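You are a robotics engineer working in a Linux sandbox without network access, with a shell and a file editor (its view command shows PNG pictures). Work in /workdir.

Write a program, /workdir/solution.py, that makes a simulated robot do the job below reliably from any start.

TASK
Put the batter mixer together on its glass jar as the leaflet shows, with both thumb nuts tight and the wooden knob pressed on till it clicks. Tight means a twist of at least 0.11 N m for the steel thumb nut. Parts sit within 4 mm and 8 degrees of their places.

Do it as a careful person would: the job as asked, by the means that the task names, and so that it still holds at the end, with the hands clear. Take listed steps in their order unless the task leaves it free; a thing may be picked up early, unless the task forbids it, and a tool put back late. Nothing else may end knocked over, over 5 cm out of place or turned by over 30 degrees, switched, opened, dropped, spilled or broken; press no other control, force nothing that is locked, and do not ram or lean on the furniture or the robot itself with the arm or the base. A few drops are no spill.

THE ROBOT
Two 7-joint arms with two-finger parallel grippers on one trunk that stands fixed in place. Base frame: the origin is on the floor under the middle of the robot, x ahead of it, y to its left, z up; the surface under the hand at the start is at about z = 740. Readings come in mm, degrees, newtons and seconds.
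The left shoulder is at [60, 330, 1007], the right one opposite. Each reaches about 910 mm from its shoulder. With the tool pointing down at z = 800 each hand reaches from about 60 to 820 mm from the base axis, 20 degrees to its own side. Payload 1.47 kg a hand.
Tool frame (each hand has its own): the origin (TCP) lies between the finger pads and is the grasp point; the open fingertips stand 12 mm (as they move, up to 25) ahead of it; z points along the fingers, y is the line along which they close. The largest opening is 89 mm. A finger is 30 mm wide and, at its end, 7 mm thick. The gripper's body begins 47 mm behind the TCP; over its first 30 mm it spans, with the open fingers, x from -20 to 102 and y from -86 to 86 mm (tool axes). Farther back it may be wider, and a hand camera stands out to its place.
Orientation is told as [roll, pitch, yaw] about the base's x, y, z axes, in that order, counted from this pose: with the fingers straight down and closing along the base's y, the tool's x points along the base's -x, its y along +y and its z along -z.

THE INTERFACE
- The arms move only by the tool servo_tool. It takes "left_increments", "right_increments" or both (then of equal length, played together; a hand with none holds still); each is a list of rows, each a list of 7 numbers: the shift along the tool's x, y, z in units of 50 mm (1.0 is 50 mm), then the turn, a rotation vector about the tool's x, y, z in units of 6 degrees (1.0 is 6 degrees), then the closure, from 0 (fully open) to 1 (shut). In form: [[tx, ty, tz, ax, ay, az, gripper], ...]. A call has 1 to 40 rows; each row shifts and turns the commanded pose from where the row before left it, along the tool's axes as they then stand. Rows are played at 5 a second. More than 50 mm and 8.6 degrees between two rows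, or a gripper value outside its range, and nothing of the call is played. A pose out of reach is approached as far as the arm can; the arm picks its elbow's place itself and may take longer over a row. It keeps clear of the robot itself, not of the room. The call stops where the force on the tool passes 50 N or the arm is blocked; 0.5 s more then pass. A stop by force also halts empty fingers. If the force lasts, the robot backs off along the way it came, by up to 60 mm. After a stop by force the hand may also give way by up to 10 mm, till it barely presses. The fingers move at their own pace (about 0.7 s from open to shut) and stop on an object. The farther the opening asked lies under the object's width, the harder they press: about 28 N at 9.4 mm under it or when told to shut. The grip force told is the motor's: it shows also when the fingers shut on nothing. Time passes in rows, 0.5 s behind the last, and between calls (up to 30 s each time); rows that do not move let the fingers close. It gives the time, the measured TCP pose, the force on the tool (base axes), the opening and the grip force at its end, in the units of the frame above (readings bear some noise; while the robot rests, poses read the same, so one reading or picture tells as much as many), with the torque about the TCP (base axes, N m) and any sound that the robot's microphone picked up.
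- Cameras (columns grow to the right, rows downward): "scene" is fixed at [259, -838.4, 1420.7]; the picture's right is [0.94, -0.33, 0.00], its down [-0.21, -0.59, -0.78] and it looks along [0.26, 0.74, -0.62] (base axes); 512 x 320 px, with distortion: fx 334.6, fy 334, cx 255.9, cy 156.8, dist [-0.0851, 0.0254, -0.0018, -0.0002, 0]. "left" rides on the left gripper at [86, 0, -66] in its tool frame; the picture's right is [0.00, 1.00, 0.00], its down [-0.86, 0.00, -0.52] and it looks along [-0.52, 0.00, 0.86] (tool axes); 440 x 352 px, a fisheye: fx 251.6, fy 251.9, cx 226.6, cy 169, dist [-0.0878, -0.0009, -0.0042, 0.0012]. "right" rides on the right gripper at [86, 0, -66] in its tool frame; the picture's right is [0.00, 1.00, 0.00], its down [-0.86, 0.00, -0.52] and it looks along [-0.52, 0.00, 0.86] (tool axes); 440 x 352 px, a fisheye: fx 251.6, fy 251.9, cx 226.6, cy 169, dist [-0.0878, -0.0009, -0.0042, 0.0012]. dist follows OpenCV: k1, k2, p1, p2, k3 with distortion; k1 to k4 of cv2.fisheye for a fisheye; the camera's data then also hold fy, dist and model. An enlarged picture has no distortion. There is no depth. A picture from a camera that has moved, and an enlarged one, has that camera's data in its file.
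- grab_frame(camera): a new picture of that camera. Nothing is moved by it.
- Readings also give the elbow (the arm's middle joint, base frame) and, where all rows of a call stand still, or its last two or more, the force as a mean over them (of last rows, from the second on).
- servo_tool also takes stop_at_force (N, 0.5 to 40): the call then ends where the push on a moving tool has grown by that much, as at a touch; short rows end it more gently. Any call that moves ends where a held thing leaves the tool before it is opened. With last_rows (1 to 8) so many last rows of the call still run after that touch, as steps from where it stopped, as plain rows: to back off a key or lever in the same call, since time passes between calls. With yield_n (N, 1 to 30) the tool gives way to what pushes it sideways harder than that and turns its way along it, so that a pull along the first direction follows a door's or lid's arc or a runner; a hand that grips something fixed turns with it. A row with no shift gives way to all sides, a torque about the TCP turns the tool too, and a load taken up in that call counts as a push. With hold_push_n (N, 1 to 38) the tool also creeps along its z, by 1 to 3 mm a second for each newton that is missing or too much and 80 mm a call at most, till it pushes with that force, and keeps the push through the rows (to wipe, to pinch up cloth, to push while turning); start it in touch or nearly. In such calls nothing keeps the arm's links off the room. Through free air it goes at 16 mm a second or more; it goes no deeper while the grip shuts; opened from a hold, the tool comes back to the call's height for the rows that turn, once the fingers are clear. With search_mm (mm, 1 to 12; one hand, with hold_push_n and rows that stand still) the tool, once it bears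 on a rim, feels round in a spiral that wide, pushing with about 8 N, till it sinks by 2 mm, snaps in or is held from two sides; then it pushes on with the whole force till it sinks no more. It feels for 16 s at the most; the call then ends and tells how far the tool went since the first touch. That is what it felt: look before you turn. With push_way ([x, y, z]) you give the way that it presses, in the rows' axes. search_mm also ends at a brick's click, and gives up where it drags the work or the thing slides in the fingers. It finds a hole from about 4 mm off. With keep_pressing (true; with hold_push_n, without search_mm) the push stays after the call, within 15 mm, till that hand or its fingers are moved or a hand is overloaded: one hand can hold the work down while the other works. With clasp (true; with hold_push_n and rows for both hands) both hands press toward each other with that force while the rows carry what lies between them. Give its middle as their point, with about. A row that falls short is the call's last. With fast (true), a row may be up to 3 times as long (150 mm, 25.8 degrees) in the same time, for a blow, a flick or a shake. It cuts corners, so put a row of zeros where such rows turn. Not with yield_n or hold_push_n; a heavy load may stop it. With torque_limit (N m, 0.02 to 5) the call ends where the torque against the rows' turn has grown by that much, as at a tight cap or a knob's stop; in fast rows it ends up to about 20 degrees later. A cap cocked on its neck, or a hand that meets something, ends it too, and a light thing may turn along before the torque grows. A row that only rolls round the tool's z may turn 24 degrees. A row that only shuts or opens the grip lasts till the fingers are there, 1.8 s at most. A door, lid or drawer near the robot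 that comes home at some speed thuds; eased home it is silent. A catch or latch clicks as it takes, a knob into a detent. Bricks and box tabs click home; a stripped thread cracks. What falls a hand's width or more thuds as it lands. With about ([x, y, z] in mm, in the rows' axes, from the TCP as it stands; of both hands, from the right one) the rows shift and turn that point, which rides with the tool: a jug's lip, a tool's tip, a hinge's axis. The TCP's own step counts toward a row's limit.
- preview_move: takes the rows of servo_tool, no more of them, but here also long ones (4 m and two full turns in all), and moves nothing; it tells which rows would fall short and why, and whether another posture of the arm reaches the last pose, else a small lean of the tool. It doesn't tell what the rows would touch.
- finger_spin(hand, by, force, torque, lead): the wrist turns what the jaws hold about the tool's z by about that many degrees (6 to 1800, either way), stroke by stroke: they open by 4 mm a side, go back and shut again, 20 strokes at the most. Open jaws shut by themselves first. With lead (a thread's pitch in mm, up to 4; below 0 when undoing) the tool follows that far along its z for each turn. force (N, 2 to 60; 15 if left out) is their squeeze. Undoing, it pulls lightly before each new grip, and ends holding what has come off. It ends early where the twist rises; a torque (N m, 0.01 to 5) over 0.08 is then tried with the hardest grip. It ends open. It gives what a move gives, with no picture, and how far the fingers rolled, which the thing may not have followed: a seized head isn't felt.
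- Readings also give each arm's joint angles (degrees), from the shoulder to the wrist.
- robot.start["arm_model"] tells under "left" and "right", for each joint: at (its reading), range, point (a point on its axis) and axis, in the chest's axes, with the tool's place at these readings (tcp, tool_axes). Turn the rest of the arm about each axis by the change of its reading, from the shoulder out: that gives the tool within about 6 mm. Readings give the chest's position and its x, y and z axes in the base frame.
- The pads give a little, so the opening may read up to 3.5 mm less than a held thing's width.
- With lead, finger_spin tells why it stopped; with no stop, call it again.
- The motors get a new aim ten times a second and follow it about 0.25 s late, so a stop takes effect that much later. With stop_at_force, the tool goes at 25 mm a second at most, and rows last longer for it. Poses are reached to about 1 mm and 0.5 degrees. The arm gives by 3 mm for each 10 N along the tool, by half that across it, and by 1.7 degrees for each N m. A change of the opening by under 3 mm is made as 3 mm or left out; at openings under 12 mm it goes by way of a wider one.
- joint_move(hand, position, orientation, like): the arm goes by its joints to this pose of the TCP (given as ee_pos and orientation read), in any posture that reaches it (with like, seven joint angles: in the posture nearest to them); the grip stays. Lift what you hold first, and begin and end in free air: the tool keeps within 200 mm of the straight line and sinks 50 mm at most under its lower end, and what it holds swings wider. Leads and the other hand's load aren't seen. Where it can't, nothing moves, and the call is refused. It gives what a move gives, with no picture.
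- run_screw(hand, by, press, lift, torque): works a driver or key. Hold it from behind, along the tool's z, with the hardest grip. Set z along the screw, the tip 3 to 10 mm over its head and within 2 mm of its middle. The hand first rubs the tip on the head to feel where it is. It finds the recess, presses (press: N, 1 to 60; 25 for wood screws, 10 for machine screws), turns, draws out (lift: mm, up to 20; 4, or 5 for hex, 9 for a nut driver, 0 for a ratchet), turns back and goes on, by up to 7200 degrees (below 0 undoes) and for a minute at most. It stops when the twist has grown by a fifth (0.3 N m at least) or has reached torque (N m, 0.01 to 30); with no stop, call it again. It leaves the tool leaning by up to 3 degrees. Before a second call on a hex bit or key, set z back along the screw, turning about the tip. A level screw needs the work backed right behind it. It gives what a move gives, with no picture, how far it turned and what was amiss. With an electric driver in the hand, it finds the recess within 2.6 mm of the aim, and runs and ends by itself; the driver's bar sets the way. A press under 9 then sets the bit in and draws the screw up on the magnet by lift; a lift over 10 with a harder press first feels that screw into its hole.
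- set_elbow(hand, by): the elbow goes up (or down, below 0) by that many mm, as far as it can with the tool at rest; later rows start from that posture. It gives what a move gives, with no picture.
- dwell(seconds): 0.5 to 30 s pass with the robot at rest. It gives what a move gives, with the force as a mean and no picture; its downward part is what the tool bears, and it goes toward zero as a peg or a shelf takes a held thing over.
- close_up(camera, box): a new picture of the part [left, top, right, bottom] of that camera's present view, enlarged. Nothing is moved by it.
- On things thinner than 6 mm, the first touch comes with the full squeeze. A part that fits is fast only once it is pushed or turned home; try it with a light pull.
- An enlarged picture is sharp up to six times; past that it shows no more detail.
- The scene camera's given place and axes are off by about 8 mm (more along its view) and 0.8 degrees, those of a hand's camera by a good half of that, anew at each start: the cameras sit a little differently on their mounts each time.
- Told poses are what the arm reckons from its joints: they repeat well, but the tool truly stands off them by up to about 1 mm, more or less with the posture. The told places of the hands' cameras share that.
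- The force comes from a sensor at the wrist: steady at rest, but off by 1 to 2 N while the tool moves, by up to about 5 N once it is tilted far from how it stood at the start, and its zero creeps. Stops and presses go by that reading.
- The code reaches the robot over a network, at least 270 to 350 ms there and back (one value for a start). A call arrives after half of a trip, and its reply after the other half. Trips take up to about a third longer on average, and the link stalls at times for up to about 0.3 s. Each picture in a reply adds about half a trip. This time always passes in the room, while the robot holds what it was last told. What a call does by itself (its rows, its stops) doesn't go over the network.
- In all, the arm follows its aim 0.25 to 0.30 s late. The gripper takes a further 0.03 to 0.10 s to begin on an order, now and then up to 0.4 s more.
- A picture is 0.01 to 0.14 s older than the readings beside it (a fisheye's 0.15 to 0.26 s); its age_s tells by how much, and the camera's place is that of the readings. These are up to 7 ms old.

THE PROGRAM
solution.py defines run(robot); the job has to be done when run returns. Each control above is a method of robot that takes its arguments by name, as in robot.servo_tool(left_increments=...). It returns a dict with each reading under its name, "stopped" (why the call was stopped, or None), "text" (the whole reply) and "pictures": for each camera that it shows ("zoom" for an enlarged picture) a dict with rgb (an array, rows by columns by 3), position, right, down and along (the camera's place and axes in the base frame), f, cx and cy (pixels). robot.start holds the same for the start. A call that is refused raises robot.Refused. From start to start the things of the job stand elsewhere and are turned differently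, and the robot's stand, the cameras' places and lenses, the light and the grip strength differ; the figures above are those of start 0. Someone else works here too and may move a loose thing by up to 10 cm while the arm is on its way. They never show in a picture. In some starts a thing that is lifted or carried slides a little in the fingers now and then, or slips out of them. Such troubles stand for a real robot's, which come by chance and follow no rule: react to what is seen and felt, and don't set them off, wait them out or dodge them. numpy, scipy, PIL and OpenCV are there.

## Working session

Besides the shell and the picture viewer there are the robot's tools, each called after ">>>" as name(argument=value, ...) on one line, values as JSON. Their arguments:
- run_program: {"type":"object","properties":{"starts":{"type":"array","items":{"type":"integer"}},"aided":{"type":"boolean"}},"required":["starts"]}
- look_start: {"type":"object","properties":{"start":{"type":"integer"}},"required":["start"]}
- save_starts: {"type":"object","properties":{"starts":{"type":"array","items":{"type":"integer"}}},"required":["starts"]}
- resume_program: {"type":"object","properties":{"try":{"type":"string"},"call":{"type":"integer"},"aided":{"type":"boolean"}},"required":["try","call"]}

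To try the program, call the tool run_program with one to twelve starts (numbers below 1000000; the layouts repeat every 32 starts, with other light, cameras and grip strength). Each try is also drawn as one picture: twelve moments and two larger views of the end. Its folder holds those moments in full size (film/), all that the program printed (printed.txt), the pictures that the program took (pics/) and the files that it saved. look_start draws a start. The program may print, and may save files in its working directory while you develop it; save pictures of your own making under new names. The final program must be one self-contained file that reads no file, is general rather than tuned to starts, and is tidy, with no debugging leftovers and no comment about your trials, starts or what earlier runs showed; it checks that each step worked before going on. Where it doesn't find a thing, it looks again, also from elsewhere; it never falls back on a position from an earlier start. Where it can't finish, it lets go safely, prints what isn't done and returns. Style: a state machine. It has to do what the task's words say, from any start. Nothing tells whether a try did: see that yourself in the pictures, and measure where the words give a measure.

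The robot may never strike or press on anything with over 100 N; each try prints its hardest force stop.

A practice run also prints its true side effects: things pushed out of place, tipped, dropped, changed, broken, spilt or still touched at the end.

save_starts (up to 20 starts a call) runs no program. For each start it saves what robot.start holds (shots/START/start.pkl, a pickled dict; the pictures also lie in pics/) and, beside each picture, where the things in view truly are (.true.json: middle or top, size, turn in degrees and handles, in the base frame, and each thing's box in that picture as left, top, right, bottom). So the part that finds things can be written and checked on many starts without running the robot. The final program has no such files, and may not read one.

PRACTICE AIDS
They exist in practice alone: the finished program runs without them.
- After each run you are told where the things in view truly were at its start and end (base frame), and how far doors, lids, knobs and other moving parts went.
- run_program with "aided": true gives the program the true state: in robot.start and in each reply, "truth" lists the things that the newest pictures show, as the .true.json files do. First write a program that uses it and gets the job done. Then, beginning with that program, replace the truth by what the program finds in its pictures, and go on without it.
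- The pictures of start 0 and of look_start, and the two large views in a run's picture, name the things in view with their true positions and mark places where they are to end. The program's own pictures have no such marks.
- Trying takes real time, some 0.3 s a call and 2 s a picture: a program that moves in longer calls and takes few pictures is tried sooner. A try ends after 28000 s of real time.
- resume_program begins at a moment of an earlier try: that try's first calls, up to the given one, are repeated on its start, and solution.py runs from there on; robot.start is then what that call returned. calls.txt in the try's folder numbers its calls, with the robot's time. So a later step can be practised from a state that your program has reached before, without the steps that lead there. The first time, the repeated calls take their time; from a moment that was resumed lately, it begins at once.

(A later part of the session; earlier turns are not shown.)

View /workdir/dev/m.png

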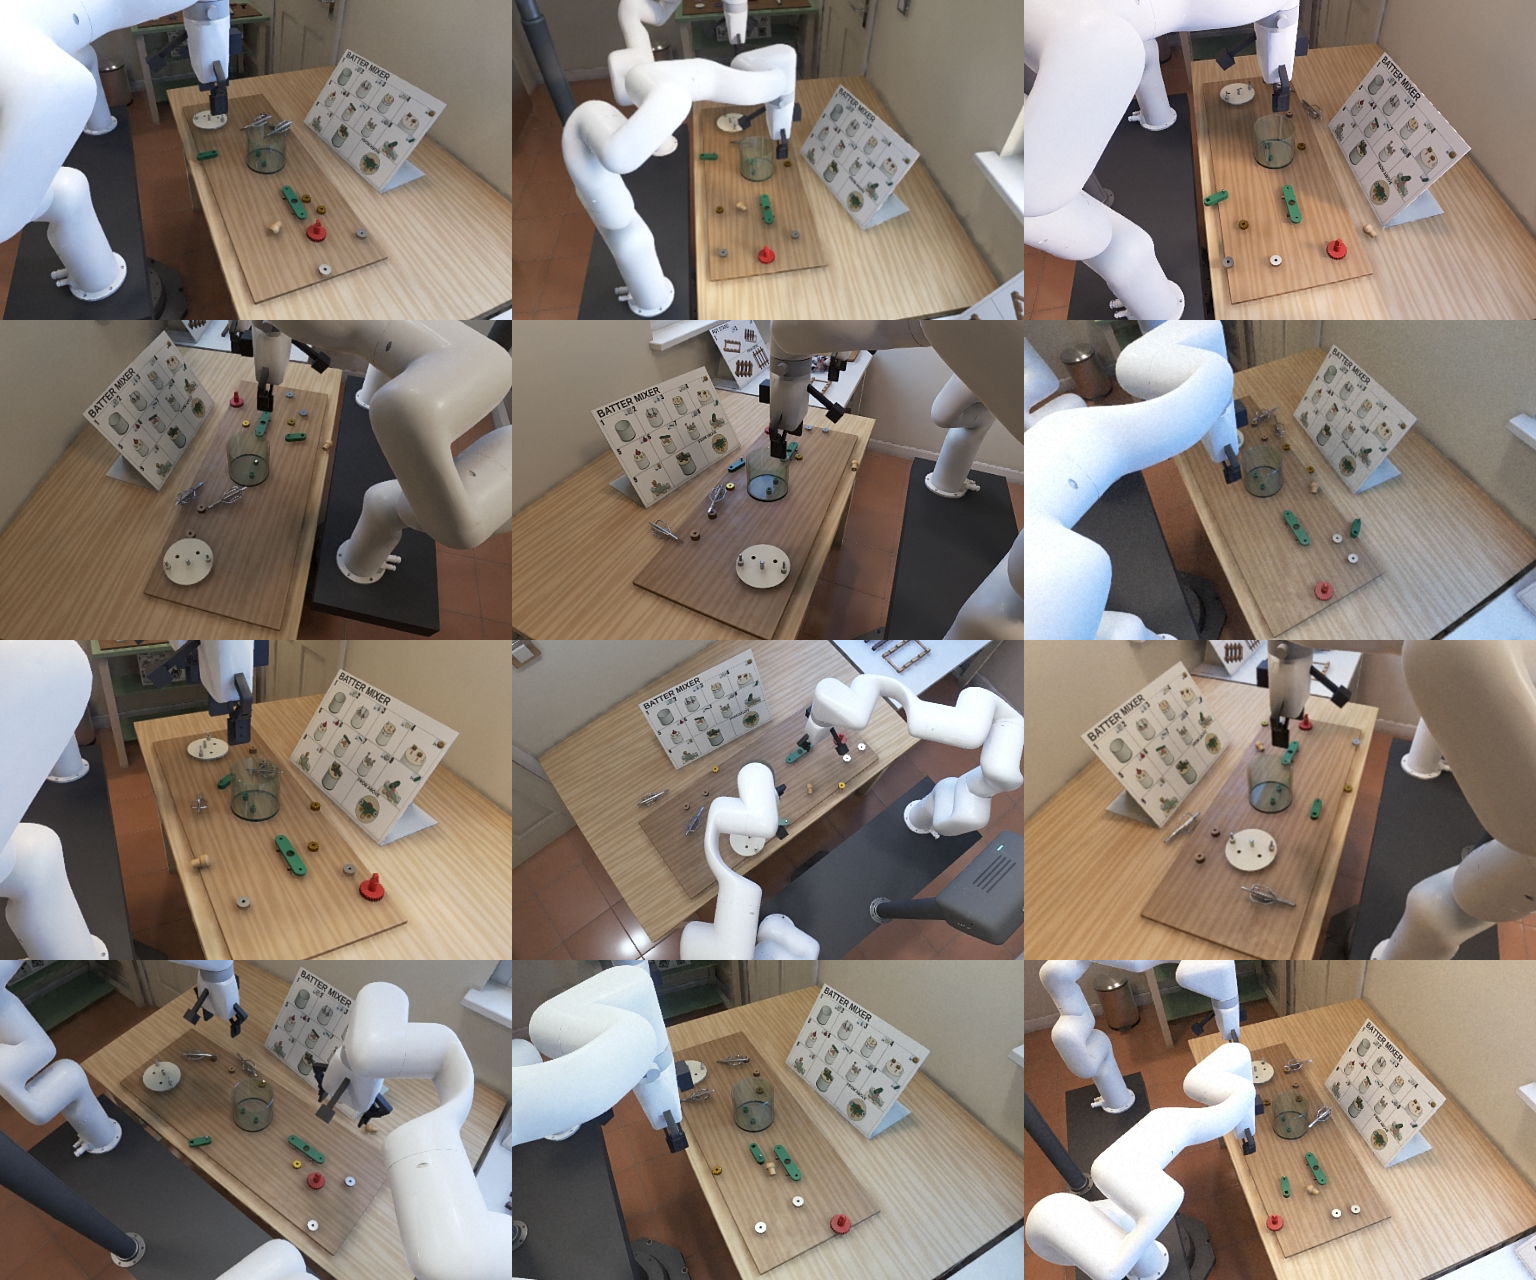

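```bash
cd /workdir && python3 -c "
import json,pickle
from collections import defaultdict
A=defaultdict(list)
for s in range(32):
    seen={}
    for c in ['scene','left','right']:
        for t in json.load(open(f'shots/{s}/pics/000_{c}.true.json'))['things']:
            seen[(t['name'],tuple(t['centre']))]=t
    jar=[t for t in seen.values() if 'jar' in t['name']][0]['centre']
    for t in seen.values(): A[t['name']].append((s,[int(a-b) for a,b in zip(t['centre'][:2],jar)] if 'jar' not in t['name'] else t['centre'][:2],int(t['centre'][2]),int(t['yaw']),t['tilt']))
for k,v in A.items():
    print(k); print('  ',' '.join(f'{s}:{p[0]},{p[1]},{z}/{y}/{t}' for s,p,z,y,t in v))
"
cat > solution.py <<'EOF'
import numpy as np, cv2
from scipy.spatial.transform import Rotation as Rot
R0=np.diag([-1.,1,-1])
def rot(o): return Rot.from_euler('xyz',o,degrees=True).as_matrix()@R0
def run(robot):
    r=robot.start
    print(r.keys()); print(r.get('truth'))
    def go(h,p,o):
        nonlocal r
        P=np.array(r[h+'_ee_pos']);R=rot(r[h+'_orientation']);R1=rot(o)
        rv=Rot.from_matrix(R.T@R1).as_rotvec(degrees=True)
        n=int(max(np.linalg.norm(p-P)/45,np.linalg.norm(rv)/8))+1
        rows=[]
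        for i in range(n):
            Ri=R@Rot.from_rotvec(rv*i/n,degrees=True).as_matrix()
            rows.append(list(Ri.T@(p-P)/n/50)+list(rv/n/6)+[0])
        r=robot.servo_tool(**{h+'_increments':rows})
        print(r['text'],list(r['pictures']))
    go('right',np.array([640,-170,1050.]),[0,-35,0])
    robot.grab_frame(camera='right')
    for b in ([60,0,380,256],[60,96,380,352]):
        z=robot.close_up(camera='right',box=b)
        print(z['text'],{k:(v if k!='rgb' else v.shape) for k,v in z['pictures']['zoom'].items()})
    z=robot.close_up(camera='scene',box=[300,40,450,200])
    print(z['text'],{k:(v if k!='rgb' else v.shape) for k,v in z['pictures']['zoom'].items()})
EOF
```

```text
wire beater
   0:35,192,771/-89/106 0:96,129,771/-81/106 1:171,343,756/-147/90 1:-33,143,771/-121/106 2:97,334,771/54/106 2:176,188,755/17/92 3:136,136,771/-16/106 3:29,125,771/128/106 4:169,274,756/-102/90 4:106,120,773/-169/91 5:161,201,759/164/93 5:152,276,767/98/94 6:-132,42,771/163/106 6:70,118,771/-146/106 7:24,260,771/28/106 7:195,333,755/168/92 8:-106,305,771/-83/106 8:182,180,755/-17/92 9:136,144,767/161/92 9:59,293,773/37/91 10:-134,150,771/-109/106 10:35,258,771/-132/106 11:109,-12,767/104/97 11:143,270,767/87/94 12:111,129,773/-147/91 12:3,233,771/-40/106 13:-167,65,767/-27/92 13:68,196,771/-69/106 14:120,95,771/-40/106 14:112,227,770/74/109 15:74,355,771/153/106 15:126,16,767/81/92 16:152,55,760/178/93 16:45,240,771/-15/106 17:101,107,771/25/106 17:115,281,767/-144/92 18:4,285,771/70/106 18:-106,274,771/12/106 19:54,179,771/-13/106 19:41,361,771/171/106 20:138,100,767/157/92 20:81,292,773/14/91 21:165,112,756/-137/90 21:86,319,771/71/106 22:-117,114,771/-16/106 22:38,313,771/-33/106 23:169,147,756/-156/90 23:22,258,773/89/92 24:-144,8,771/74/106 24:99,145,771/-13/106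 25:-159,-53,771/178/106 25:53,188,767/133/92 26:14,118,771/-64/106 26:63,345,771/52/106 27:59,327,771/163/106 27:118,255,767/-53/92 28:-145,-70,771/156/106 28:23,239,771/-36/106 29:122,4,767/37/92 29:152,298,760/9/93 30:76,85,767/-66/92 30:1,153,767/-83/92 31:156,72,760/-20/93 31:123,228,770/89/116
cream gear plate
   0:-111,284,775/150/0 1:-66,293,775/108/0 2:-69,322,775/-154/0 3:69,326,775/26/0 4:-105,274,775/12/0 5:-36,226,775/-56/0 6:-38,308,775/62/0 7:-138,148,775/169/0 8:-18,192,775/-175/0 9:-83,329,775/-105/0 10:-118,281,775/-18/0 11:-21,290,775/35/0 12:-154,135,775/-180/0 13:113,352,775/-93/0 14:-92,266,775/-32/0 15:-54,232,775/-113/0 16:-155,254,775/98/0 17:-128,169,775/149/0 18:-70,148,775/-178/0 19:-106,282,775/-50/0 20:-87,282,775/-81/0 21:-156,105,775/-96/0 22:-156,244,775/-160/0 23:-134,197,775/-88/0 24:-42,217,775/21/0 25:-99,267,775/-147/0 26:-157,196,775/-146/0 27:-131,313,775/-55/0 28:-157,264,775/114/0 29:-47,166,775/-146/0 30:-64,329,775/69/0 31:-44,153,775/-96/0
small brass gear
   0:64,-247,758/141/0 0:45,-196,758/177/0 1:-147,-176,758/-175/0 1:113,9,758/-176/0 2:-131,-236,758/88/0 2:90,11,758/164/0 3:-86,-235,758/162/0 3:62,-189,758/-179/0 4:-34,-189,758/-84/0 4:102,44,758/1/0 5:162,-26,746/-67/0 5:137,93,758/-97/0 6:140,-61,758/-154/0 6:67,-190,758/89/0 7:-189,-241,758/-93/0 7:143,89,758/51/0 8:143,-337,758/148/0 8:-202,-115,746/99/0 9:109,53,758/-62/0 9:-50,-208,758/108/0 10:-175,-133,758/18/0 10:62,89,758/35/0 11:-40,128,758/50/0 11:74,101,758/-164/0 12:-202,-71,751/-166/34 12:55,-120,758/103/0 13:-45,-128,758/36/0 13:132,121,758/-95/0 14:164,-349,746/-130/0 14:135,-202,758/38/0 15:176,-326,746/-82/180 15:37,112,758/-79/0 16:5,125,758/149/0 16:99,24,758/94/0 17:138,-19,758/-128/0 17:92,-52,758/170/0 18:-42,-141,758/-34/0 18:-185,-186,758/-137/0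 19:36,90,758/25/0 19:125,81,758/96/0 20:160,-113,752/54/39 20:75,-174,758/-147/0 21:137,-172,758/-95/0 21:116,-54,758/-9/0 22:-171,-146,758/-124/0 22:148,-358,758/133/0 23:160,-310,751/-91/90 23:-88,-228,758/178/0 24:106,-29,758/-20/0 24:-154,-60,758/160/0 25:94,-259,758/140/0 25:-34,-219,758/84/0 26:-52,-222,758/-31/0 26:133,-74,758/-150/0 27:103,-37,758/-148/0 27:-199,-275,751/-91/90 28:63,-112,758/-170/0 28:117,-99,758/-122/0 29:-167,-110,758/-5/0 29:-61,-271,758/-117/0 30:-184,-70,758/151/0 30:143,-169,758/-36/0 31:160,-166,752/148/37 31:98,1,758/-162/0
large red gear
   0:15,-312,779/-116/0 1:-23,-378,779/102/0 2:80,-356,779/33/0 3:125,-290,779/-105/0 4:120,-320,779/-142/0 5:-24,-393,779/54/0 6:119,-346,779/159/0 7:-45,-355,779/100/0 8:2,-373,779/82/0 9:-56,-278,779/-14/0 10:34,-415,779/-68/0 11:-180,-325,779/104/0 12:85,-393,779/73/0 13:108,-310,779/-54/0 14:-103,-314,779/165/0 15:-167,-354,779/175/0 16:123,-354,779/-117/0 17:80,-395,779/55/0 18:-122,-332,779/-165/0 19:110,-364,779/-87/0 20:-207,-313,774/-177/23 21:15,-316,779/121/0 22:-62,-398,779/160/0 23:21,-301,779/1/0 24:-155,-379,779/166/0 25:-36,-320,779/-66/0 26:-7,-413,779/-174/0 27:-1,-402,779/-150/0 28:101,-343,779/78/0 29:27,-410,779/180/0 30:123,-316,779/151/0 31:-98,-409,779/-62/0
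green bridge
   0:5,-200,764/-90/0 1:5,-200,764/-90/0 2:5,-200,764/-90/0 3:5,-200,764/-90/0 4:5,-200,764/-90/0 5:5,-200,764/-90/0 6:5,-200,764/-90/0 7:5,-200,764/-90/0 8:5,-200,764/-90/0 9:5,-200,764/-90/0 10:5,-200,764/-90/0 11:5,-200,764/-90/0 12:5,-200,764/-90/0 13:5,-200,764/-90/0 14:5,-200,764/-90/0 15:5,-200,764/-90/0 16:5,-200,764/-90/0 17:5,-200,764/-90/0 18:5,-200,764/-90/0 19:5,-200,764/-90/0 20:5,-200,764/-90/0 21:5,-200,764/-90/0 22:5,-200,764/-90/0 23:5,-200,764/-90/0 24:5,-200,764/-90/0 25:5,-200,764/-90/0 26:5,-200,764/-90/0 27:5,-200,764/-90/0 28:5,-200,764/-90/0 29:5,-200,764/-90/0 30:5,-200,764/-90/0 31:5,-200,764/-90/0
green crank
   0:-169,82,767/-178/0 1:-171,93,767/-10/0 2:-191,-137,767/18/0 3:-113,-168,767/21/0 4:133,-60,767/-109/0 5:160,-283,764/42/20 6:-36,123,767/-145/0 7:-162,24,767/-123/0 8:-135,8,767/-87/0 9:-177,55,767/-37/0 10:-54,-133,767/-91/0 11:-107,-224,767/76/0 12:-135,-42,767/-165/0 13:-163,-23,767/-47/0 14:-148,117,767/-25/0 15:-156,-203,767/176/0 16:-160,-170,767/-1/0 17:-171,19,767/-134/0 18:-156,-95,767/-166/0 19:-112,-181,767/85/0 20:-68,-132,767/130/0 21:-151,-189,767/-5/0 22:127,17,767/-19/0 23:-129,-148,767/-59/0 24:84,-235,767/5/0 25:-148,-194,767/13/0 26:48,-172,767/-90/0 27:-28,191,767/6/0 28:-205,-201,762/-106/26 29:-200,40,764/22/18 30:-75,-253,767/18/0 31:131,-101,767/3/0
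steel thumb nut
   0:-17,-415,759/65/0 0:119,-355,759/-1/0 1:-147,-350,759/125/0 1:75,-316,759/-45/0 2:-183,-335,759/-59/0 2:-72,-354,759/91/0 3:-118,-288,759/-32/0 3:-53,-374,759/32/0 4:-5,-389,759/98/0 4:-69,-399,759/-156/0 5:89,-287,759/-121/0 5:92,-358,759/36/0 6:104,-283,759/162/0 6:-133,-285,759/51/0 7:-120,-324,759/-164/0 7:-119,-398,759/-174/0 8:100,-365,759/91/0 8:-186,-329,759/-52/0 9:1,-353,759/165/0 9:-165,-344,759/-146/0 10:-28,-316,759/-172/0 10:-142,-335,759/-28/0 11:55,-375,759/85/0 11:-3,-366,759/106/0 12:19,-388,759/66/0 12:-87,-275,759/103/0 13:-23,-312,759/47/0 13:-198,-292,752/97/55 14:-97,-388,759/27/0 14:-38,-391,759/-16/0 15:-59,-398,759/51/0 15:24,-341,759/72/0 16:-102,-382,759/-106/0 16:-203,-297,754/-83/90 17:-73,-366,759/116/0 17:-54,-417,759/-8/0 18:-66,-323,759/-89/0 18:76,-393,759/-70/0 19:37,-398,759/36/0 19:-29,-379,759/135/0 20:57,-276,759/174/0 20:38,-386,759/97/0 21:-110,-313,759/-89/0 21:108,-330,759/3/0 22:12,-390,759/151/0 22:-189,-320,759/-142/0 23:-184,-336,759/65/0 23:-42,-296,759/-14/0 24:12,-368,759/69/0 24:100,-333,759/-170/0 25:-37,-391,759/9/0 25:-139,-324,759/104/0 26:-172,-336,759/-153/0 26:77,-352,759/-91/0 27:-117,-311,759/10/0 27:-109,-393,759/39/0 28:-110,-350,759/28/0 28:15,-418,759/66/0 29:-104,-392,759/9/0 29:-52,-361,759/-126/0 30:47,-402,759/2/0 30:-24,-364,759/64/0 31:61,-409,759/-87/0 31:14,-381,759/-55/0
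wooden crank knob
   0:-77,-265,764/107/80 1:-76,-181,764/21/80 2:184,-320,752/45/80 3:-219,-165,752/-156/81 4:-217,-226,752/-153/80 5:127,-107,764/-60/80 6:-182,-152,763/-131/75 7:-129,-140,764/-145/80 8:108,-199,764/-152/80 9:198,-310,752/-140/81 10:-44,-199,764/-32/80 11:-36,-268,764/14/80 12:-203,-140,756/-180/112 13:110,-54,764/-101/80 14:-197,-69,759/148/46 15:-149,-122,764/-174/80 16:146,-197,764/-26/80 17:-84,-275,764/-122/80 18:-174,-235,764/34/80 19:200,-282,752/140/80 20:-156,-199,764/-52/80 21:-176,-271,764/-171/80 22:-167,-241,764/-24/80 23:-186,-42,763/-114/72 24:125,-129,764/-96/80 25:149,-323,763/114/78 26:184,-216,752/4/81 27:-140,-218,764/47/80 28:-32,-151,764/-19/80 29:146,-317,764/-34/80 30:-202,-261,752/-149/80 31:103,-157,764/140/80
glass mixer jar
   0:565.0,-80.0,807/-90/0 1:415.0,120.0,807/-90/0 2:415.0,70.0,807/-90/0 3:415.0,120.0,807/-90/0 4:565.0,-80.0,807/-90/0 5:515.0,20.0,807/-90/0 6:515.0,-30.0,807/-90/0 7:515.0,70.0,807/-90/0 8:465.0,-30.0,807/-90/0 9:415.0,20.0,807/-90/0 10:615.0,70.0,807/-90/0 11:615.0,-30.0,807/-90/0 12:615.0,20.0,807/-90/0 13:565.0,20.0,807/-90/0 14:465.0,70.0,807/-90/0 15:565.0,-30.0,807/-90/0 16:565.0,20.0,807/-90/0 17:615.0,20.0,807/-90/0 18:515.0,-30.0,807/-90/0 19:565.0,20.0,807/-90/0 20:415.0,-80.0,807/-90/0 21:465.0,20.0,807/-90/0 22:465.0,20.0,807/-90/0 23:465.0,70.0,807/-90/0 24:465.0,120.0,807/-90/0 25:465.0,-80.0,807/-90/0 26:515.0,70.0,807/-90/0 27:565.0,70.0,807/-90/0 28:515.0,-30.0,807/-90/0 29:515.0,-30.0,807/-90/0 30:565.0,20.0,807/-90/0 31:565.0,70.0,807/-90/0
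oak parts board
   0:-20,0,754/-90/0 1:-20,0,754/-90/0 2:-20,0,754/-90/0 3:-20,0,754/-90/0 4:-20,0,754/-90/0 5:-20,0,754/-90/0 6:-20,0,754/-90/0 7:-20,0,754/-90/0 8:-20,0,754/-90/0 9:-20,0,754/-90/0 10:-20,0,754/-90/0 11:-20,0,754/-90/0 12:-20,0,754/-90/0 13:-20,0,754/-90/0 14:-20,0,754/-90/0 15:-20,0,754/-90/0 16:-20,0,754/-90/0 17:-20,0,754/-90/0 18:-20,0,754/-90/0 19:-20,0,754/-90/0 20:-20,0,754/-90/0 21:-20,0,754/-90/0 22:-20,0,754/-90/0 23:-20,0,754/-90/0 24:-20,0,754/-90/0 25:-20,0,754/-90/0 26:-20,0,754/-90/0 27:-20,0,754/-90/0 28:-20,0,754/-90/0 29:-20,0,754/-90/0 30:-20,0,754/-90/0 31:-20,0,754/-90/0
leaflet
   1:325,-90,873/-74/0 2:312,-101,873/-88/0 3:318,-80,873/-95/0 9:319,-55,873/-99/0 20:298,-87,873/-89/0 22:324,21,873/-81/0 25:286,62,873/-92/0
```

>>> run_program(starts=[0], aided=true)

```text
start 0: the program ran to its end; ended at 5 s after 5 calls; force stops 0; side effects: none; picture: runs/003_start0/film.png
truly, at the start (base frame, mm): wire beater middle [600.0, 112.0, 771.0], turned -89.0 degrees; wire beater middle [661.0, 49.0, 771.0], turned -81.0 degrees; cream gear plate middle [454.0, 204.0, 775.0], turned 150.0 degrees; small brass gear middle [629.0, -327.0, 758.0], turned 141.0 degrees; small brass gear middle [610.0, -276.0, 758.0], turned 177.0 degrees; large red gear middle [580.0, -392.0, 779.0], turned -116.0 degrees; green bridge middle [570.0, -280.0, 764.0], turned -90.0 degrees; green crank middle [396.0, 2.0, 767.0], turned -178.0 degrees; steel thumb nut middle [548.0, -495.0, 759.0], turned 65.0 degrees; steel thumb nut middle [684.0, -435.0, 759.0], turned -1.0 degrees; wooden crank knob middle [488.0, -345.0, 764.0], turned 107.0 degrees; glass mixer jar middle [565.0, -80.0, 807.0], turned -90.0 degrees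; oak parts board middle [545.0, -80.0, 754.0], turned -90.0 degrees
truly, at the end (base frame, mm): wire beater middle [600.0, 112.0, 771.0], turned -89.0 degrees; wire beater middle [661.0, 49.0, 771.0], turned -81.0 degrees; cream gear plate middle [454.0, 204.0, 775.0], turned 150.0 degrees; small brass gear middle [629.0, -327.0, 758.0], turned 141.0 degrees; small brass gear middle [610.0, -276.0, 758.0], turned 177.0 degrees; large red gear middle [580.0, -392.0, 779.0], turned -116.0 degrees; green bridge middle [570.0, -280.0, 764.0], turned -90.0 degrees; green crank middle [396.0, 2.0, 767.0], turned -178.0 degrees; steel thumb nut middle [548.0, -495.0, 759.0], turned 65.0 degrees; steel thumb nut middle [684.0, -435.0, 759.0], turned -1.0 degrees; wooden crank knob middle [488.0, -345.0, 764.0], turned 107.0 degrees; glass mixer jar middle [565.0, -80.0, 807.0], turned -90.0 degrees; oak parts board middle [545.0, -80.0, 754.0], turned -90.0 degrees; leaflet middle [904.0, -97.0, 873.0], turned -84.0 degrees
2.0, 30.0], 'yaw': -178.0, 'tilt': 0, 'foot_top_z': [752.0, 782.0]}, {'name': 'steel thumb nut', 'centre': [548.0, -495.0, 759.0], 'size': [27.0, 27.0, 14.0], 'yaw': 65.0, 'tilt': 0, 'foot_top_z': [752.0, 766.0]}, {'name': 'steel thumb nut', 'centre': [684.0, -435.0, 759.0], 'size': [27.0, 27.0, 14.0], 'yaw': -1.0, 'tilt': 0, 'foot_top_z': [752.0, 766.0]}, {'name': 'wooden crank knob', 'centre': [488.0, -345.0, 764.0], 'size': [25.0, 25.0, 36.0], 'yaw': 107.0, 'tilt': 80, 'foot_top_z': [744.0, 783.0]}, {'name': 'glass mixer jar', 'centre': [565.0, -80.0, 807.0], 'size': [122.0, 122.0, 110.0], 'yaw': -90.0, 'tilt': 0, 'foot_top_z': [752.0, 862.0]}, {'name': 'oak parts board', 'centre': [545.0, -80.0, 754.0], 'size': [860.0, 340.0, 28.0], 'yaw': -90.0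, 'tilt': 0, 'foot_top_z': [740.0, 768.0]}]
time_s: 2.3
left_ee_pos: [460.3, 47.3, 1003.9]
left_orientation: [0.0, 0.0, 0.0]
left_force: [-0.1, -0.2, -0.2]
left_wrist_torque: [0.03, -0.01, 0.0]
left_finger_gap: 88.8
left_gripper_force: 0.1
left_joint angles: [26.5, 2.7, 8.9, 107.7, -0.4, 69.7, -144.4]
left_elbow: [115.0, 294.1, 1297.1]
right_ee_pos: [639.5, -170.0, 1050.1]
right_orientation: [0.1, -34.7, -0.1]
right_force: [0.1, 0.0, 1.2]
right_wrist_torque: [0.01, 0.1, 0.01]
right_finger_gap: 88.8
right_gripper_force: 0.0
right_joint angles: [119.4, -14.4, -96.5, 112.4, -41.9, 38.5, -134.4]
right_elbow: [144.0, -372.9, 1289.0]
right joints allow a turn about the tool's z of: [320.0, -50.0]
chest position: [-0.1, -0.1, 1006.9]
chest axes: [[1.0, 0.0001, 0.0001], [-0.0001, 1.0, 0.0], [-0.0001, 0.0, 1.0]] []
0.77 times; it has an f, cx and cy of its own {'position': array([ 530. , -170.9, 1054.7]), 'right': array([2.0e-04, 1.0e+00, 1.3e-03]), 'down': array([ 0.4086, -0.0013,  0.9127]), 'along': array([ 9.127e-01,  4.000e-04, -4.086e-01]), 'f': 194.4, 'cx': 237.3, 'cy': 294.7, 'age_s': 0.204, 'rgb': (440, 440, 3)}
0.70 times; it has an f, cx and cy of its own {'position': array([ 530.1, -171. , 1054.7]), 'right': array([2.0e-04, 1.0e+00, 1.4e-03]), 'down': array([ 0.4086, -0.0015,  0.9127]), 'along': array([ 9.127e-01,  4.000e-04, -4.086e-01]), 'f': 176.1, 'cx': 238.9, 'cy': 122.4, 'age_s': 0.203, 'rgb': (440, 440, 3)}
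1.93 times; it has an f, cx and cy of its own {'position': array([ 259. , -838.4, 1420.7]), 'right': array([ 0.9432, -0.3324,  0.    ]), 'down': array([-0.2068, -0.587 , -0.7827]), 'along': array([ 0.2601,  0.7382, -0.6224]), 'f': 646.2, 'cx': 19.1, 'cy': 233.4, 'age_s': 0.094, 'rgb': (320, 512, 3)}
```

```bash
cd /workdir && ls -R runs/003_start0; cat runs/003_start0/calls.txt; cat runs/003_start0/pics/*zoom*.json | head -c 1500
```

```text
runs/003_start0:
calls.txt
film
film.png
pics
printed.txt
solution.py

runs/003_start0/film:
00_0s.png
01_0s.png
02_0s.png
03_0s.png
04_0s.png
05_0s.png
06_5s.png
07_5s.png
08_5s.png
09_5s.png
10_5s.png
11_5s.png

runs/003_start0/pics:
000_left.json
000_left.png
000_right.json
000_right.png
000_scene.json
000_scene.png
002_right.json
002_right.png
003_zoom.json
003_zoom.png
004_zoom.json
004_zoom.png
005_zoom.json
005_zoom.png
1 2.3 s servo_tool
2 2.6 s grab_frame
3 3.2 s close_up
4 3.7 s close_up
5 4.3 s close_up
{"position": [530.0, -170.9, 1054.7], "right": [0.0002, 1.0, 0.0013], "down": [0.4086, -0.0013, 0.9127], "along": [0.9127, 0.0004, -0.4086], "f": 194.4, "cx": 237.3, "cy": 294.7, "age_s": 0.204}{"position": [530.1, -171.0, 1054.7], "right": [0.0002, 1.0, 0.0014], "down": [0.4086, -0.0015, 0.9127], "along": [0.9127, 0.0004, -0.4086], "f": 176.1, "cx": 238.9, "cy": 122.4, "age_s": 0.203}{"position": [259.0, -838.4, 1420.7], "right": [0.9432, -0.3324, 0.0], "down": [-0.2068, -0.587, -0.7827], "along": [0.2601, 0.7382, -0.6224], "f": 646.2, "cx": 19.1, "cy": 233.4, "age_s": 0.094}
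```

View /workdir/runs/003_start0/film.png

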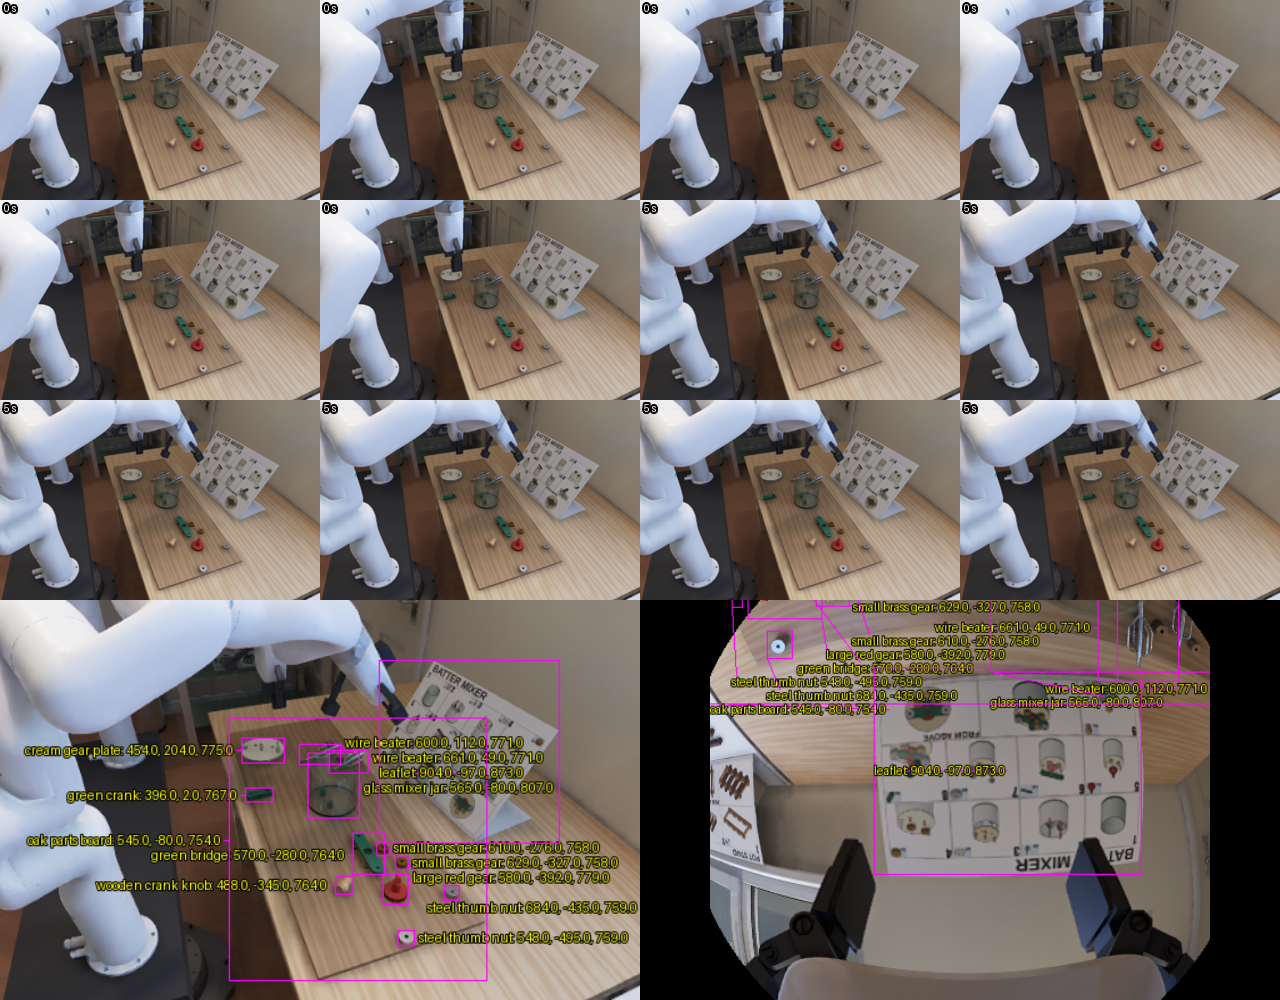

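```bash
cd /workdir && cat > solution.py <<'EOF'
import numpy as np, cv2
from scipy.spatial.transform import Rotation as Rot
R0=np.diag([-1.,1,-1])
def rot(o): return Rot.from_euler('xyz',o,degrees=True).as_matrix()@R0
def run(robot):
    r=robot.start
    def go(h,p,o):
        nonlocal r
        P=np.array(r[h+'_ee_pos']);R=rot(r[h+'_orientation']);R1=rot(o)
        rv=Rot.from_matrix(R.T@R1).as_rotvec(degrees=True)
        n=int(max(np.linalg.norm(p-P)/45,np.linalg.norm(rv)/8))+1
        rows=[]
        for i in range(n):
            Ri=R@Rot.from_rotvec(rv*i/n,degrees=True).as_matrix()
            rows.append(list(Ri.T@(p-P)/n/50)+list(rv/n/6)+[0])
        r=robot.servo_tool(**{h+'_increments':rows})
    go('right',np.array([640,-170,1050.]),[0,-35,0])
    rows=[]
    for y in (60,112,164):
        row=[]
        for x in (145,203,261,315):
            z=robot.close_up(camera='right',box=[x,y,x+72,y+72])
            print(z['text'])
            row.append(z['pictures']['zoom']['rgb'])
        rows.append(np.hstack(row))
    cv2.imwrite('leaf.png',np.vstack(rows)[::-1,::-1,::-1])
EOF
```

```text
(no output)
```

>>> run_program(starts=[0])

```text
start 0: the program ran to its end; ended at 9 s after 13 calls; force stops 0; side effects: none; picture: runs/004_start0/film.png
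truly, at the start (base frame, mm): wire beater middle [600.0, 112.0, 771.0], turned -89.0 degrees; wire beater middle [661.0, 49.0, 771.0], turned -81.0 degrees; cream gear plate middle [454.0, 204.0, 775.0], turned 150.0 degrees; small brass gear middle [629.0, -327.0, 758.0], turned 141.0 degrees; small brass gear middle [610.0, -276.0, 758.0], turned 177.0 degrees; large red gear middle [580.0, -392.0, 779.0], turned -116.0 degrees; green bridge middle [570.0, -280.0, 764.0], turned -90.0 degrees; green crank middle [396.0, 2.0, 767.0], turned -178.0 degrees; steel thumb nut middle [548.0, -495.0, 759.0], turned 65.0 degrees; steel thumb nut middle [684.0, -435.0, 759.0], turned -1.0 degrees; wooden crank knob middle [488.0, -345.0, 764.0], turned 107.0 degrees; glass mixer jar middle [565.0, -80.0, 807.0], turned -90.0 degrees; oak parts board middle [545.0, -80.0, 754.0], turned -90.0 degrees
truly, at the end (base frame, mm): wire beater middle [600.0, 112.0, 771.0], turned -89.0 degrees; wire beater middle [661.0, 49.0, 771.0], turned -81.0 degrees; cream gear plate middle [454.0, 204.0, 775.0], turned 150.0 degrees; small brass gear middle [629.0, -327.0, 758.0], turned 141.0 degrees; small brass gear middle [610.0, -276.0, 758.0], turned 177.0 degrees; large red gear middle [580.0, -392.0, 779.0], turned -116.0 degrees; green bridge middle [570.0, -280.0, 764.0], turned -90.0 degrees; green crank middle [396.0, 2.0, 767.0], turned -178.0 degrees; steel thumb nut middle [548.0, -495.0, 759.0], turned 65.0 degrees; steel thumb nut middle [684.0, -435.0, 759.0], turned -1.0 degrees; wooden crank knob middle [488.0, -345.0, 764.0], turned 107.0 degrees; glass mixer jar middle [565.0, -80.0, 807.0], turned -90.0 degrees; oak parts board middle [545.0, -80.0, 754.0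], turned -90.0 degrees; leaflet middle [904.0, -97.0, 873.0], turned -84.0 degrees
5.01 times; it has an f, cx and cy of its own
5.28 times; it has an f, cx and cy of its own
4.75 times; it has an f, cx and cy of its own
3.41 times; it has an f, cx and cy of its own
5.66 times; it has an f, cx and cy of its own
5.90 times; it has an f, cx and cy of its own
5.27 times; it has an f, cx and cy of its own
4.02 times; it has an f, cx and cy of its own
5.59 times; it has an f, cx and cy of its own
5.85 times; it has an f, cx and cy of its own
5.18 times; it has an f, cx and cy of its own
3.92 times; it has an f, cx and cy of its own
```

View /workdir/runs/004_start0/leaf.png

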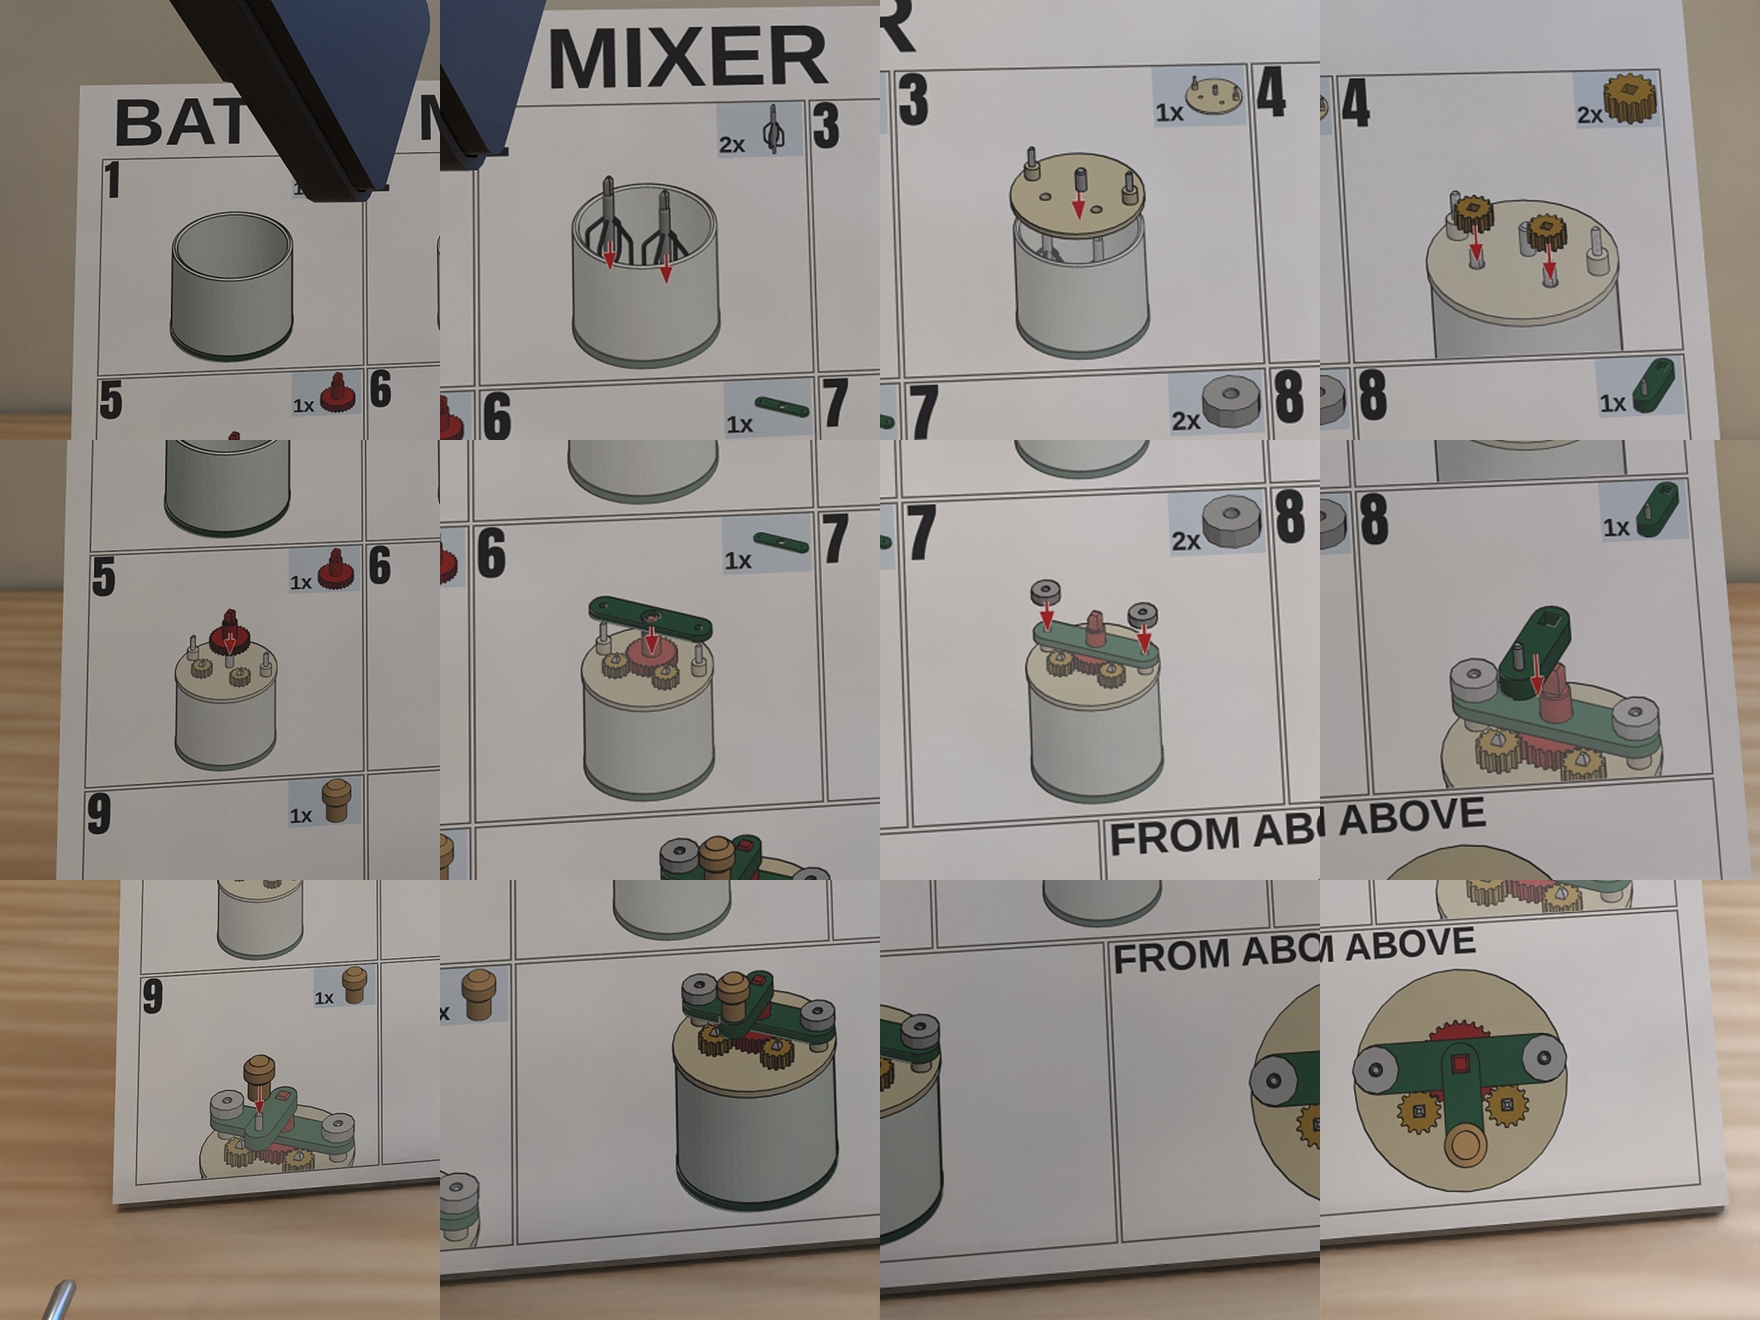

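```bash
cd /workdir
cat > dev/base.py <<'EOF'
import numpy as np, cv2
from scipy.spatial.transform import Rotation as Rot
R0=np.diag([-1.,1,-1])
def rot(o): return Rot.from_euler('xyz',o,degrees=True).as_matrix()@R0
def project(pic,P):
    M=np.array([pic['right'],pic['down'],pic['along']]); q=(np.atleast_2d(P)-pic['position'])@M.T
    x,y=q[:,0]/q[:,2],q[:,1]/q[:,2]
    if pic.get('model')=='fisheye':
        r=np.hypot(x,y)+1e-12;t=np.arctan(r);k=pic['dist']
        s=t*(1+k[0]*t**2+k[1]*t**4+k[2]*t**6+k[3]*t**8)/r;x,y=x*s,y*s
    return np.c_[pic['cx']+pic['f']*x,pic['cy']+pic.get('fy',pic['f'])*y]
class Bot:
    def __init__(s,robot):
        s.robot=robot;s.r=robot.start;s.g={'left':0,'right':0}
        s.cam={h:robot.start['pictures'][h] for h in s.g} if 'left' in robot.start['pictures'] else {}
    def pose(s,h): return np.array(s.r[h+'_ee_pos']),rot(s.r[h+'_orientation'])
    def go(s,h,p,o=None,g=None,step=45,**kw):
        P,R=s.pose(h);R1=R if o is None else (rot(o) if np.ndim(o)==1 else o);p=np.array(p,float)
        if g is not None: s.g[h]=g
        rv=Rot.from_matrix(R.T@R1).as_rotvec(degrees=True)
        n=int(max(np.linalg.norm(p-P)/step,np.linalg.norm(rv)/8))+1
        rows=[]
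        for i in range(n):
            Ri=R@Rot.from_rotvec(rv*i/n,degrees=True).as_matrix()
            rows.append(list(Ri.T@(p-P)/n/50)+list(rv/n/6)+[s.g[h]])
        s.r=s.robot.servo_tool(**{h+'_increments':rows},**kw)
        e=np.linalg.norm(s.pose(h)[0]-p)
        if e>3 or s.r['stopped']: print('go',h,p,'err',e,s.r['stopped'])
        return s.r
    def aim(s,h,target,dist,o):
        R=rot(o);al=R@np.array([-.516,0,.8566]);c=np.array(target)-al*dist
        s.go(h,c-R@np.array([86,0,-66.]),o)
    def zoom(s,h,target,half):
        P,R=s.pose(h);c=dict(s.cam[h]);c.update(position=P+R@np.array([86,0,-66.]),right=R[:,1],down=R@np.array([-.8566,0,-.516]),along=R@np.array([-.516,0,.8566]))
        u=project(c,target)[0];w=half/np.linalg.norm(np.array(target)-c['position'])*251
        return s.robot.close_up(camera=h,box=[float(v) for v in (u[0]-w,u[1]-w,u[0]+w,u[1]+w)])['pictures']['zoom']
def sheet(name,ps,n=4):
    ims=[p['rgb'] for p in ps]
    while len(ims)%n: ims.append(ims[0]*0)
    cv2.imwrite(name,np.vstack([np.hstack(ims[i:i+n]) for i in range(0,len(ims),n)])[:,:,::-1])
EOF
cat dev/base.py - > solution.py <<'EOF'
import pickle
def run(robot):
    b=Bot(robot);out={}
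    b.go('left',[350,350,1100],[0,0,0])
    T={'jar':([565,-80,790],75,260),'bridge':([570,-280,764],72,220),'gear':([610,-276,758],18,190),'red':([580,-392,779],36,200),'nut':([548,-495,759],18,190),'knob':([488,-345,764],25,190),}
    ps=[]
    for k,(p,half,d) in T.items():
        for o in ([0,31,0],[0,-25,0]):
            b.go('right',b.pose('right')[0]*[1,1,0]+[0,0,1000])
            b.aim('right',p,d+(90 if o[1]<0 else 0),o)
            ps.append(b.zoom('right',p,half));out[k,o[1]]=ps[-1]
    sheet('a.png',ps)
    b.go('right',[350,-350,1100],[0,0,0])
    T={'b1':([600,112,771],72,220),'b2':([661,49,771],72,220),'plate':([454,204,765],72,220),'crank':([396,2,765],42,200)}
    ps=[]
    for k,(p,half,d) in T.items():
        for o in ([0,31,0],[0,-25,0]):
            b.go('left',b.pose('left')[0]*[1,1,0]+[0,0,1000])
            b.aim('left',p,d+(90 if o[1]<0 and k!='crank' else 0),o)
            ps.append(b.zoom('left',p,half));out[k,o[1]]=ps[-1]
    sheet('b.png',ps)
    pickle.dump(out,open('out.pkl','wb'))
EOF
```

```text
(no output)
```

>>> run_program(starts=[0])

```text
start 0: the program ran to its end; ended at 102 s after 62 calls; force stops 0; side effects: none; picture: runs/005_start0/film.png
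truly, at the start (base frame, mm): wire beater middle [600.0, 112.0, 771.0], turned -89.0 degrees; wire beater middle [661.0, 49.0, 771.0], turned -81.0 degrees; cream gear plate middle [454.0, 204.0, 775.0], turned 150.0 degrees; small brass gear middle [629.0, -327.0, 758.0], turned 141.0 degrees; small brass gear middle [610.0, -276.0, 758.0], turned 177.0 degrees; large red gear middle [580.0, -392.0, 779.0], turned -116.0 degrees; green bridge middle [570.0, -280.0, 764.0], turned -90.0 degrees; green crank middle [396.0, 2.0, 767.0], turned -178.0 degrees; steel thumb nut middle [548.0, -495.0, 759.0], turned 65.0 degrees; steel thumb nut middle [684.0, -435.0, 759.0], turned -1.0 degrees; wooden crank knob middle [488.0, -345.0, 764.0], turned 107.0 degrees; glass mixer jar middle [565.0, -80.0, 807.0], turned -90.0 degrees; oak parts board middle [545.0, -80.0, 754.0], turned -90.0 degrees
truly, at the end (base frame, mm): wire beater middle [600.0, 112.0, 771.0], turned -89.0 degrees; wire beater middle [661.0, 49.0, 771.0], turned -81.0 degrees; cream gear plate middle [454.0, 204.0, 775.0], turned 150.0 degrees; small brass gear middle [629.0, -327.0, 758.0], turned 141.0 degrees; small brass gear middle [610.0, -276.0, 758.0], turned 177.0 degrees; large red gear middle [580.0, -392.0, 779.0], turned -116.0 degrees; green bridge middle [570.0, -280.0, 764.0], turned -90.0 degrees; green crank middle [396.0, 2.0, 767.0], turned -178.0 degrees; steel thumb nut middle [548.0, -495.0, 759.0], turned 65.0 degrees; steel thumb nut middle [684.0, -435.0, 759.0], turned -1.0 degrees; wooden crank knob middle [488.0, -345.0, 764.0], turned 107.0 degrees; oak parts board middle [545.0, -80.0, 754.0], turned -90.0 degrees; glass mixer jar middle [565.0, -80.0, 807.0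], turned -90.0 degrees
go right [604.43352975 -80.         949.13606438] err 34.10094920414158 None
go right [ 578.8 -101.6 1000. ] err 38.406900421669 None
go right [ 609.9 -279.9 1000. ] err 29.105325973092963 None
go right [ 649.5116996  -276.          847.13542343] err 9.052905309590297 None
go right [ 641.7 -275.  1000. ] err 111.14049666975583 None
go right [ 619.  -392.2 1000. ] err 61.40236151810448 None
go right [ 587.1 -496.  1000. ] err 42.730551131479736 None
go left [639.47819823 112.         890.13569813] err 32.85994509097314 None
go left [ 614.2  131.3 1000. ] err 90.91677512978556 None
go left [700.47819823  49.         890.13569813] err 72.29151294413943 None
go left [ 635.7   65.6 1000. ] err 76.90812700878885 None
```

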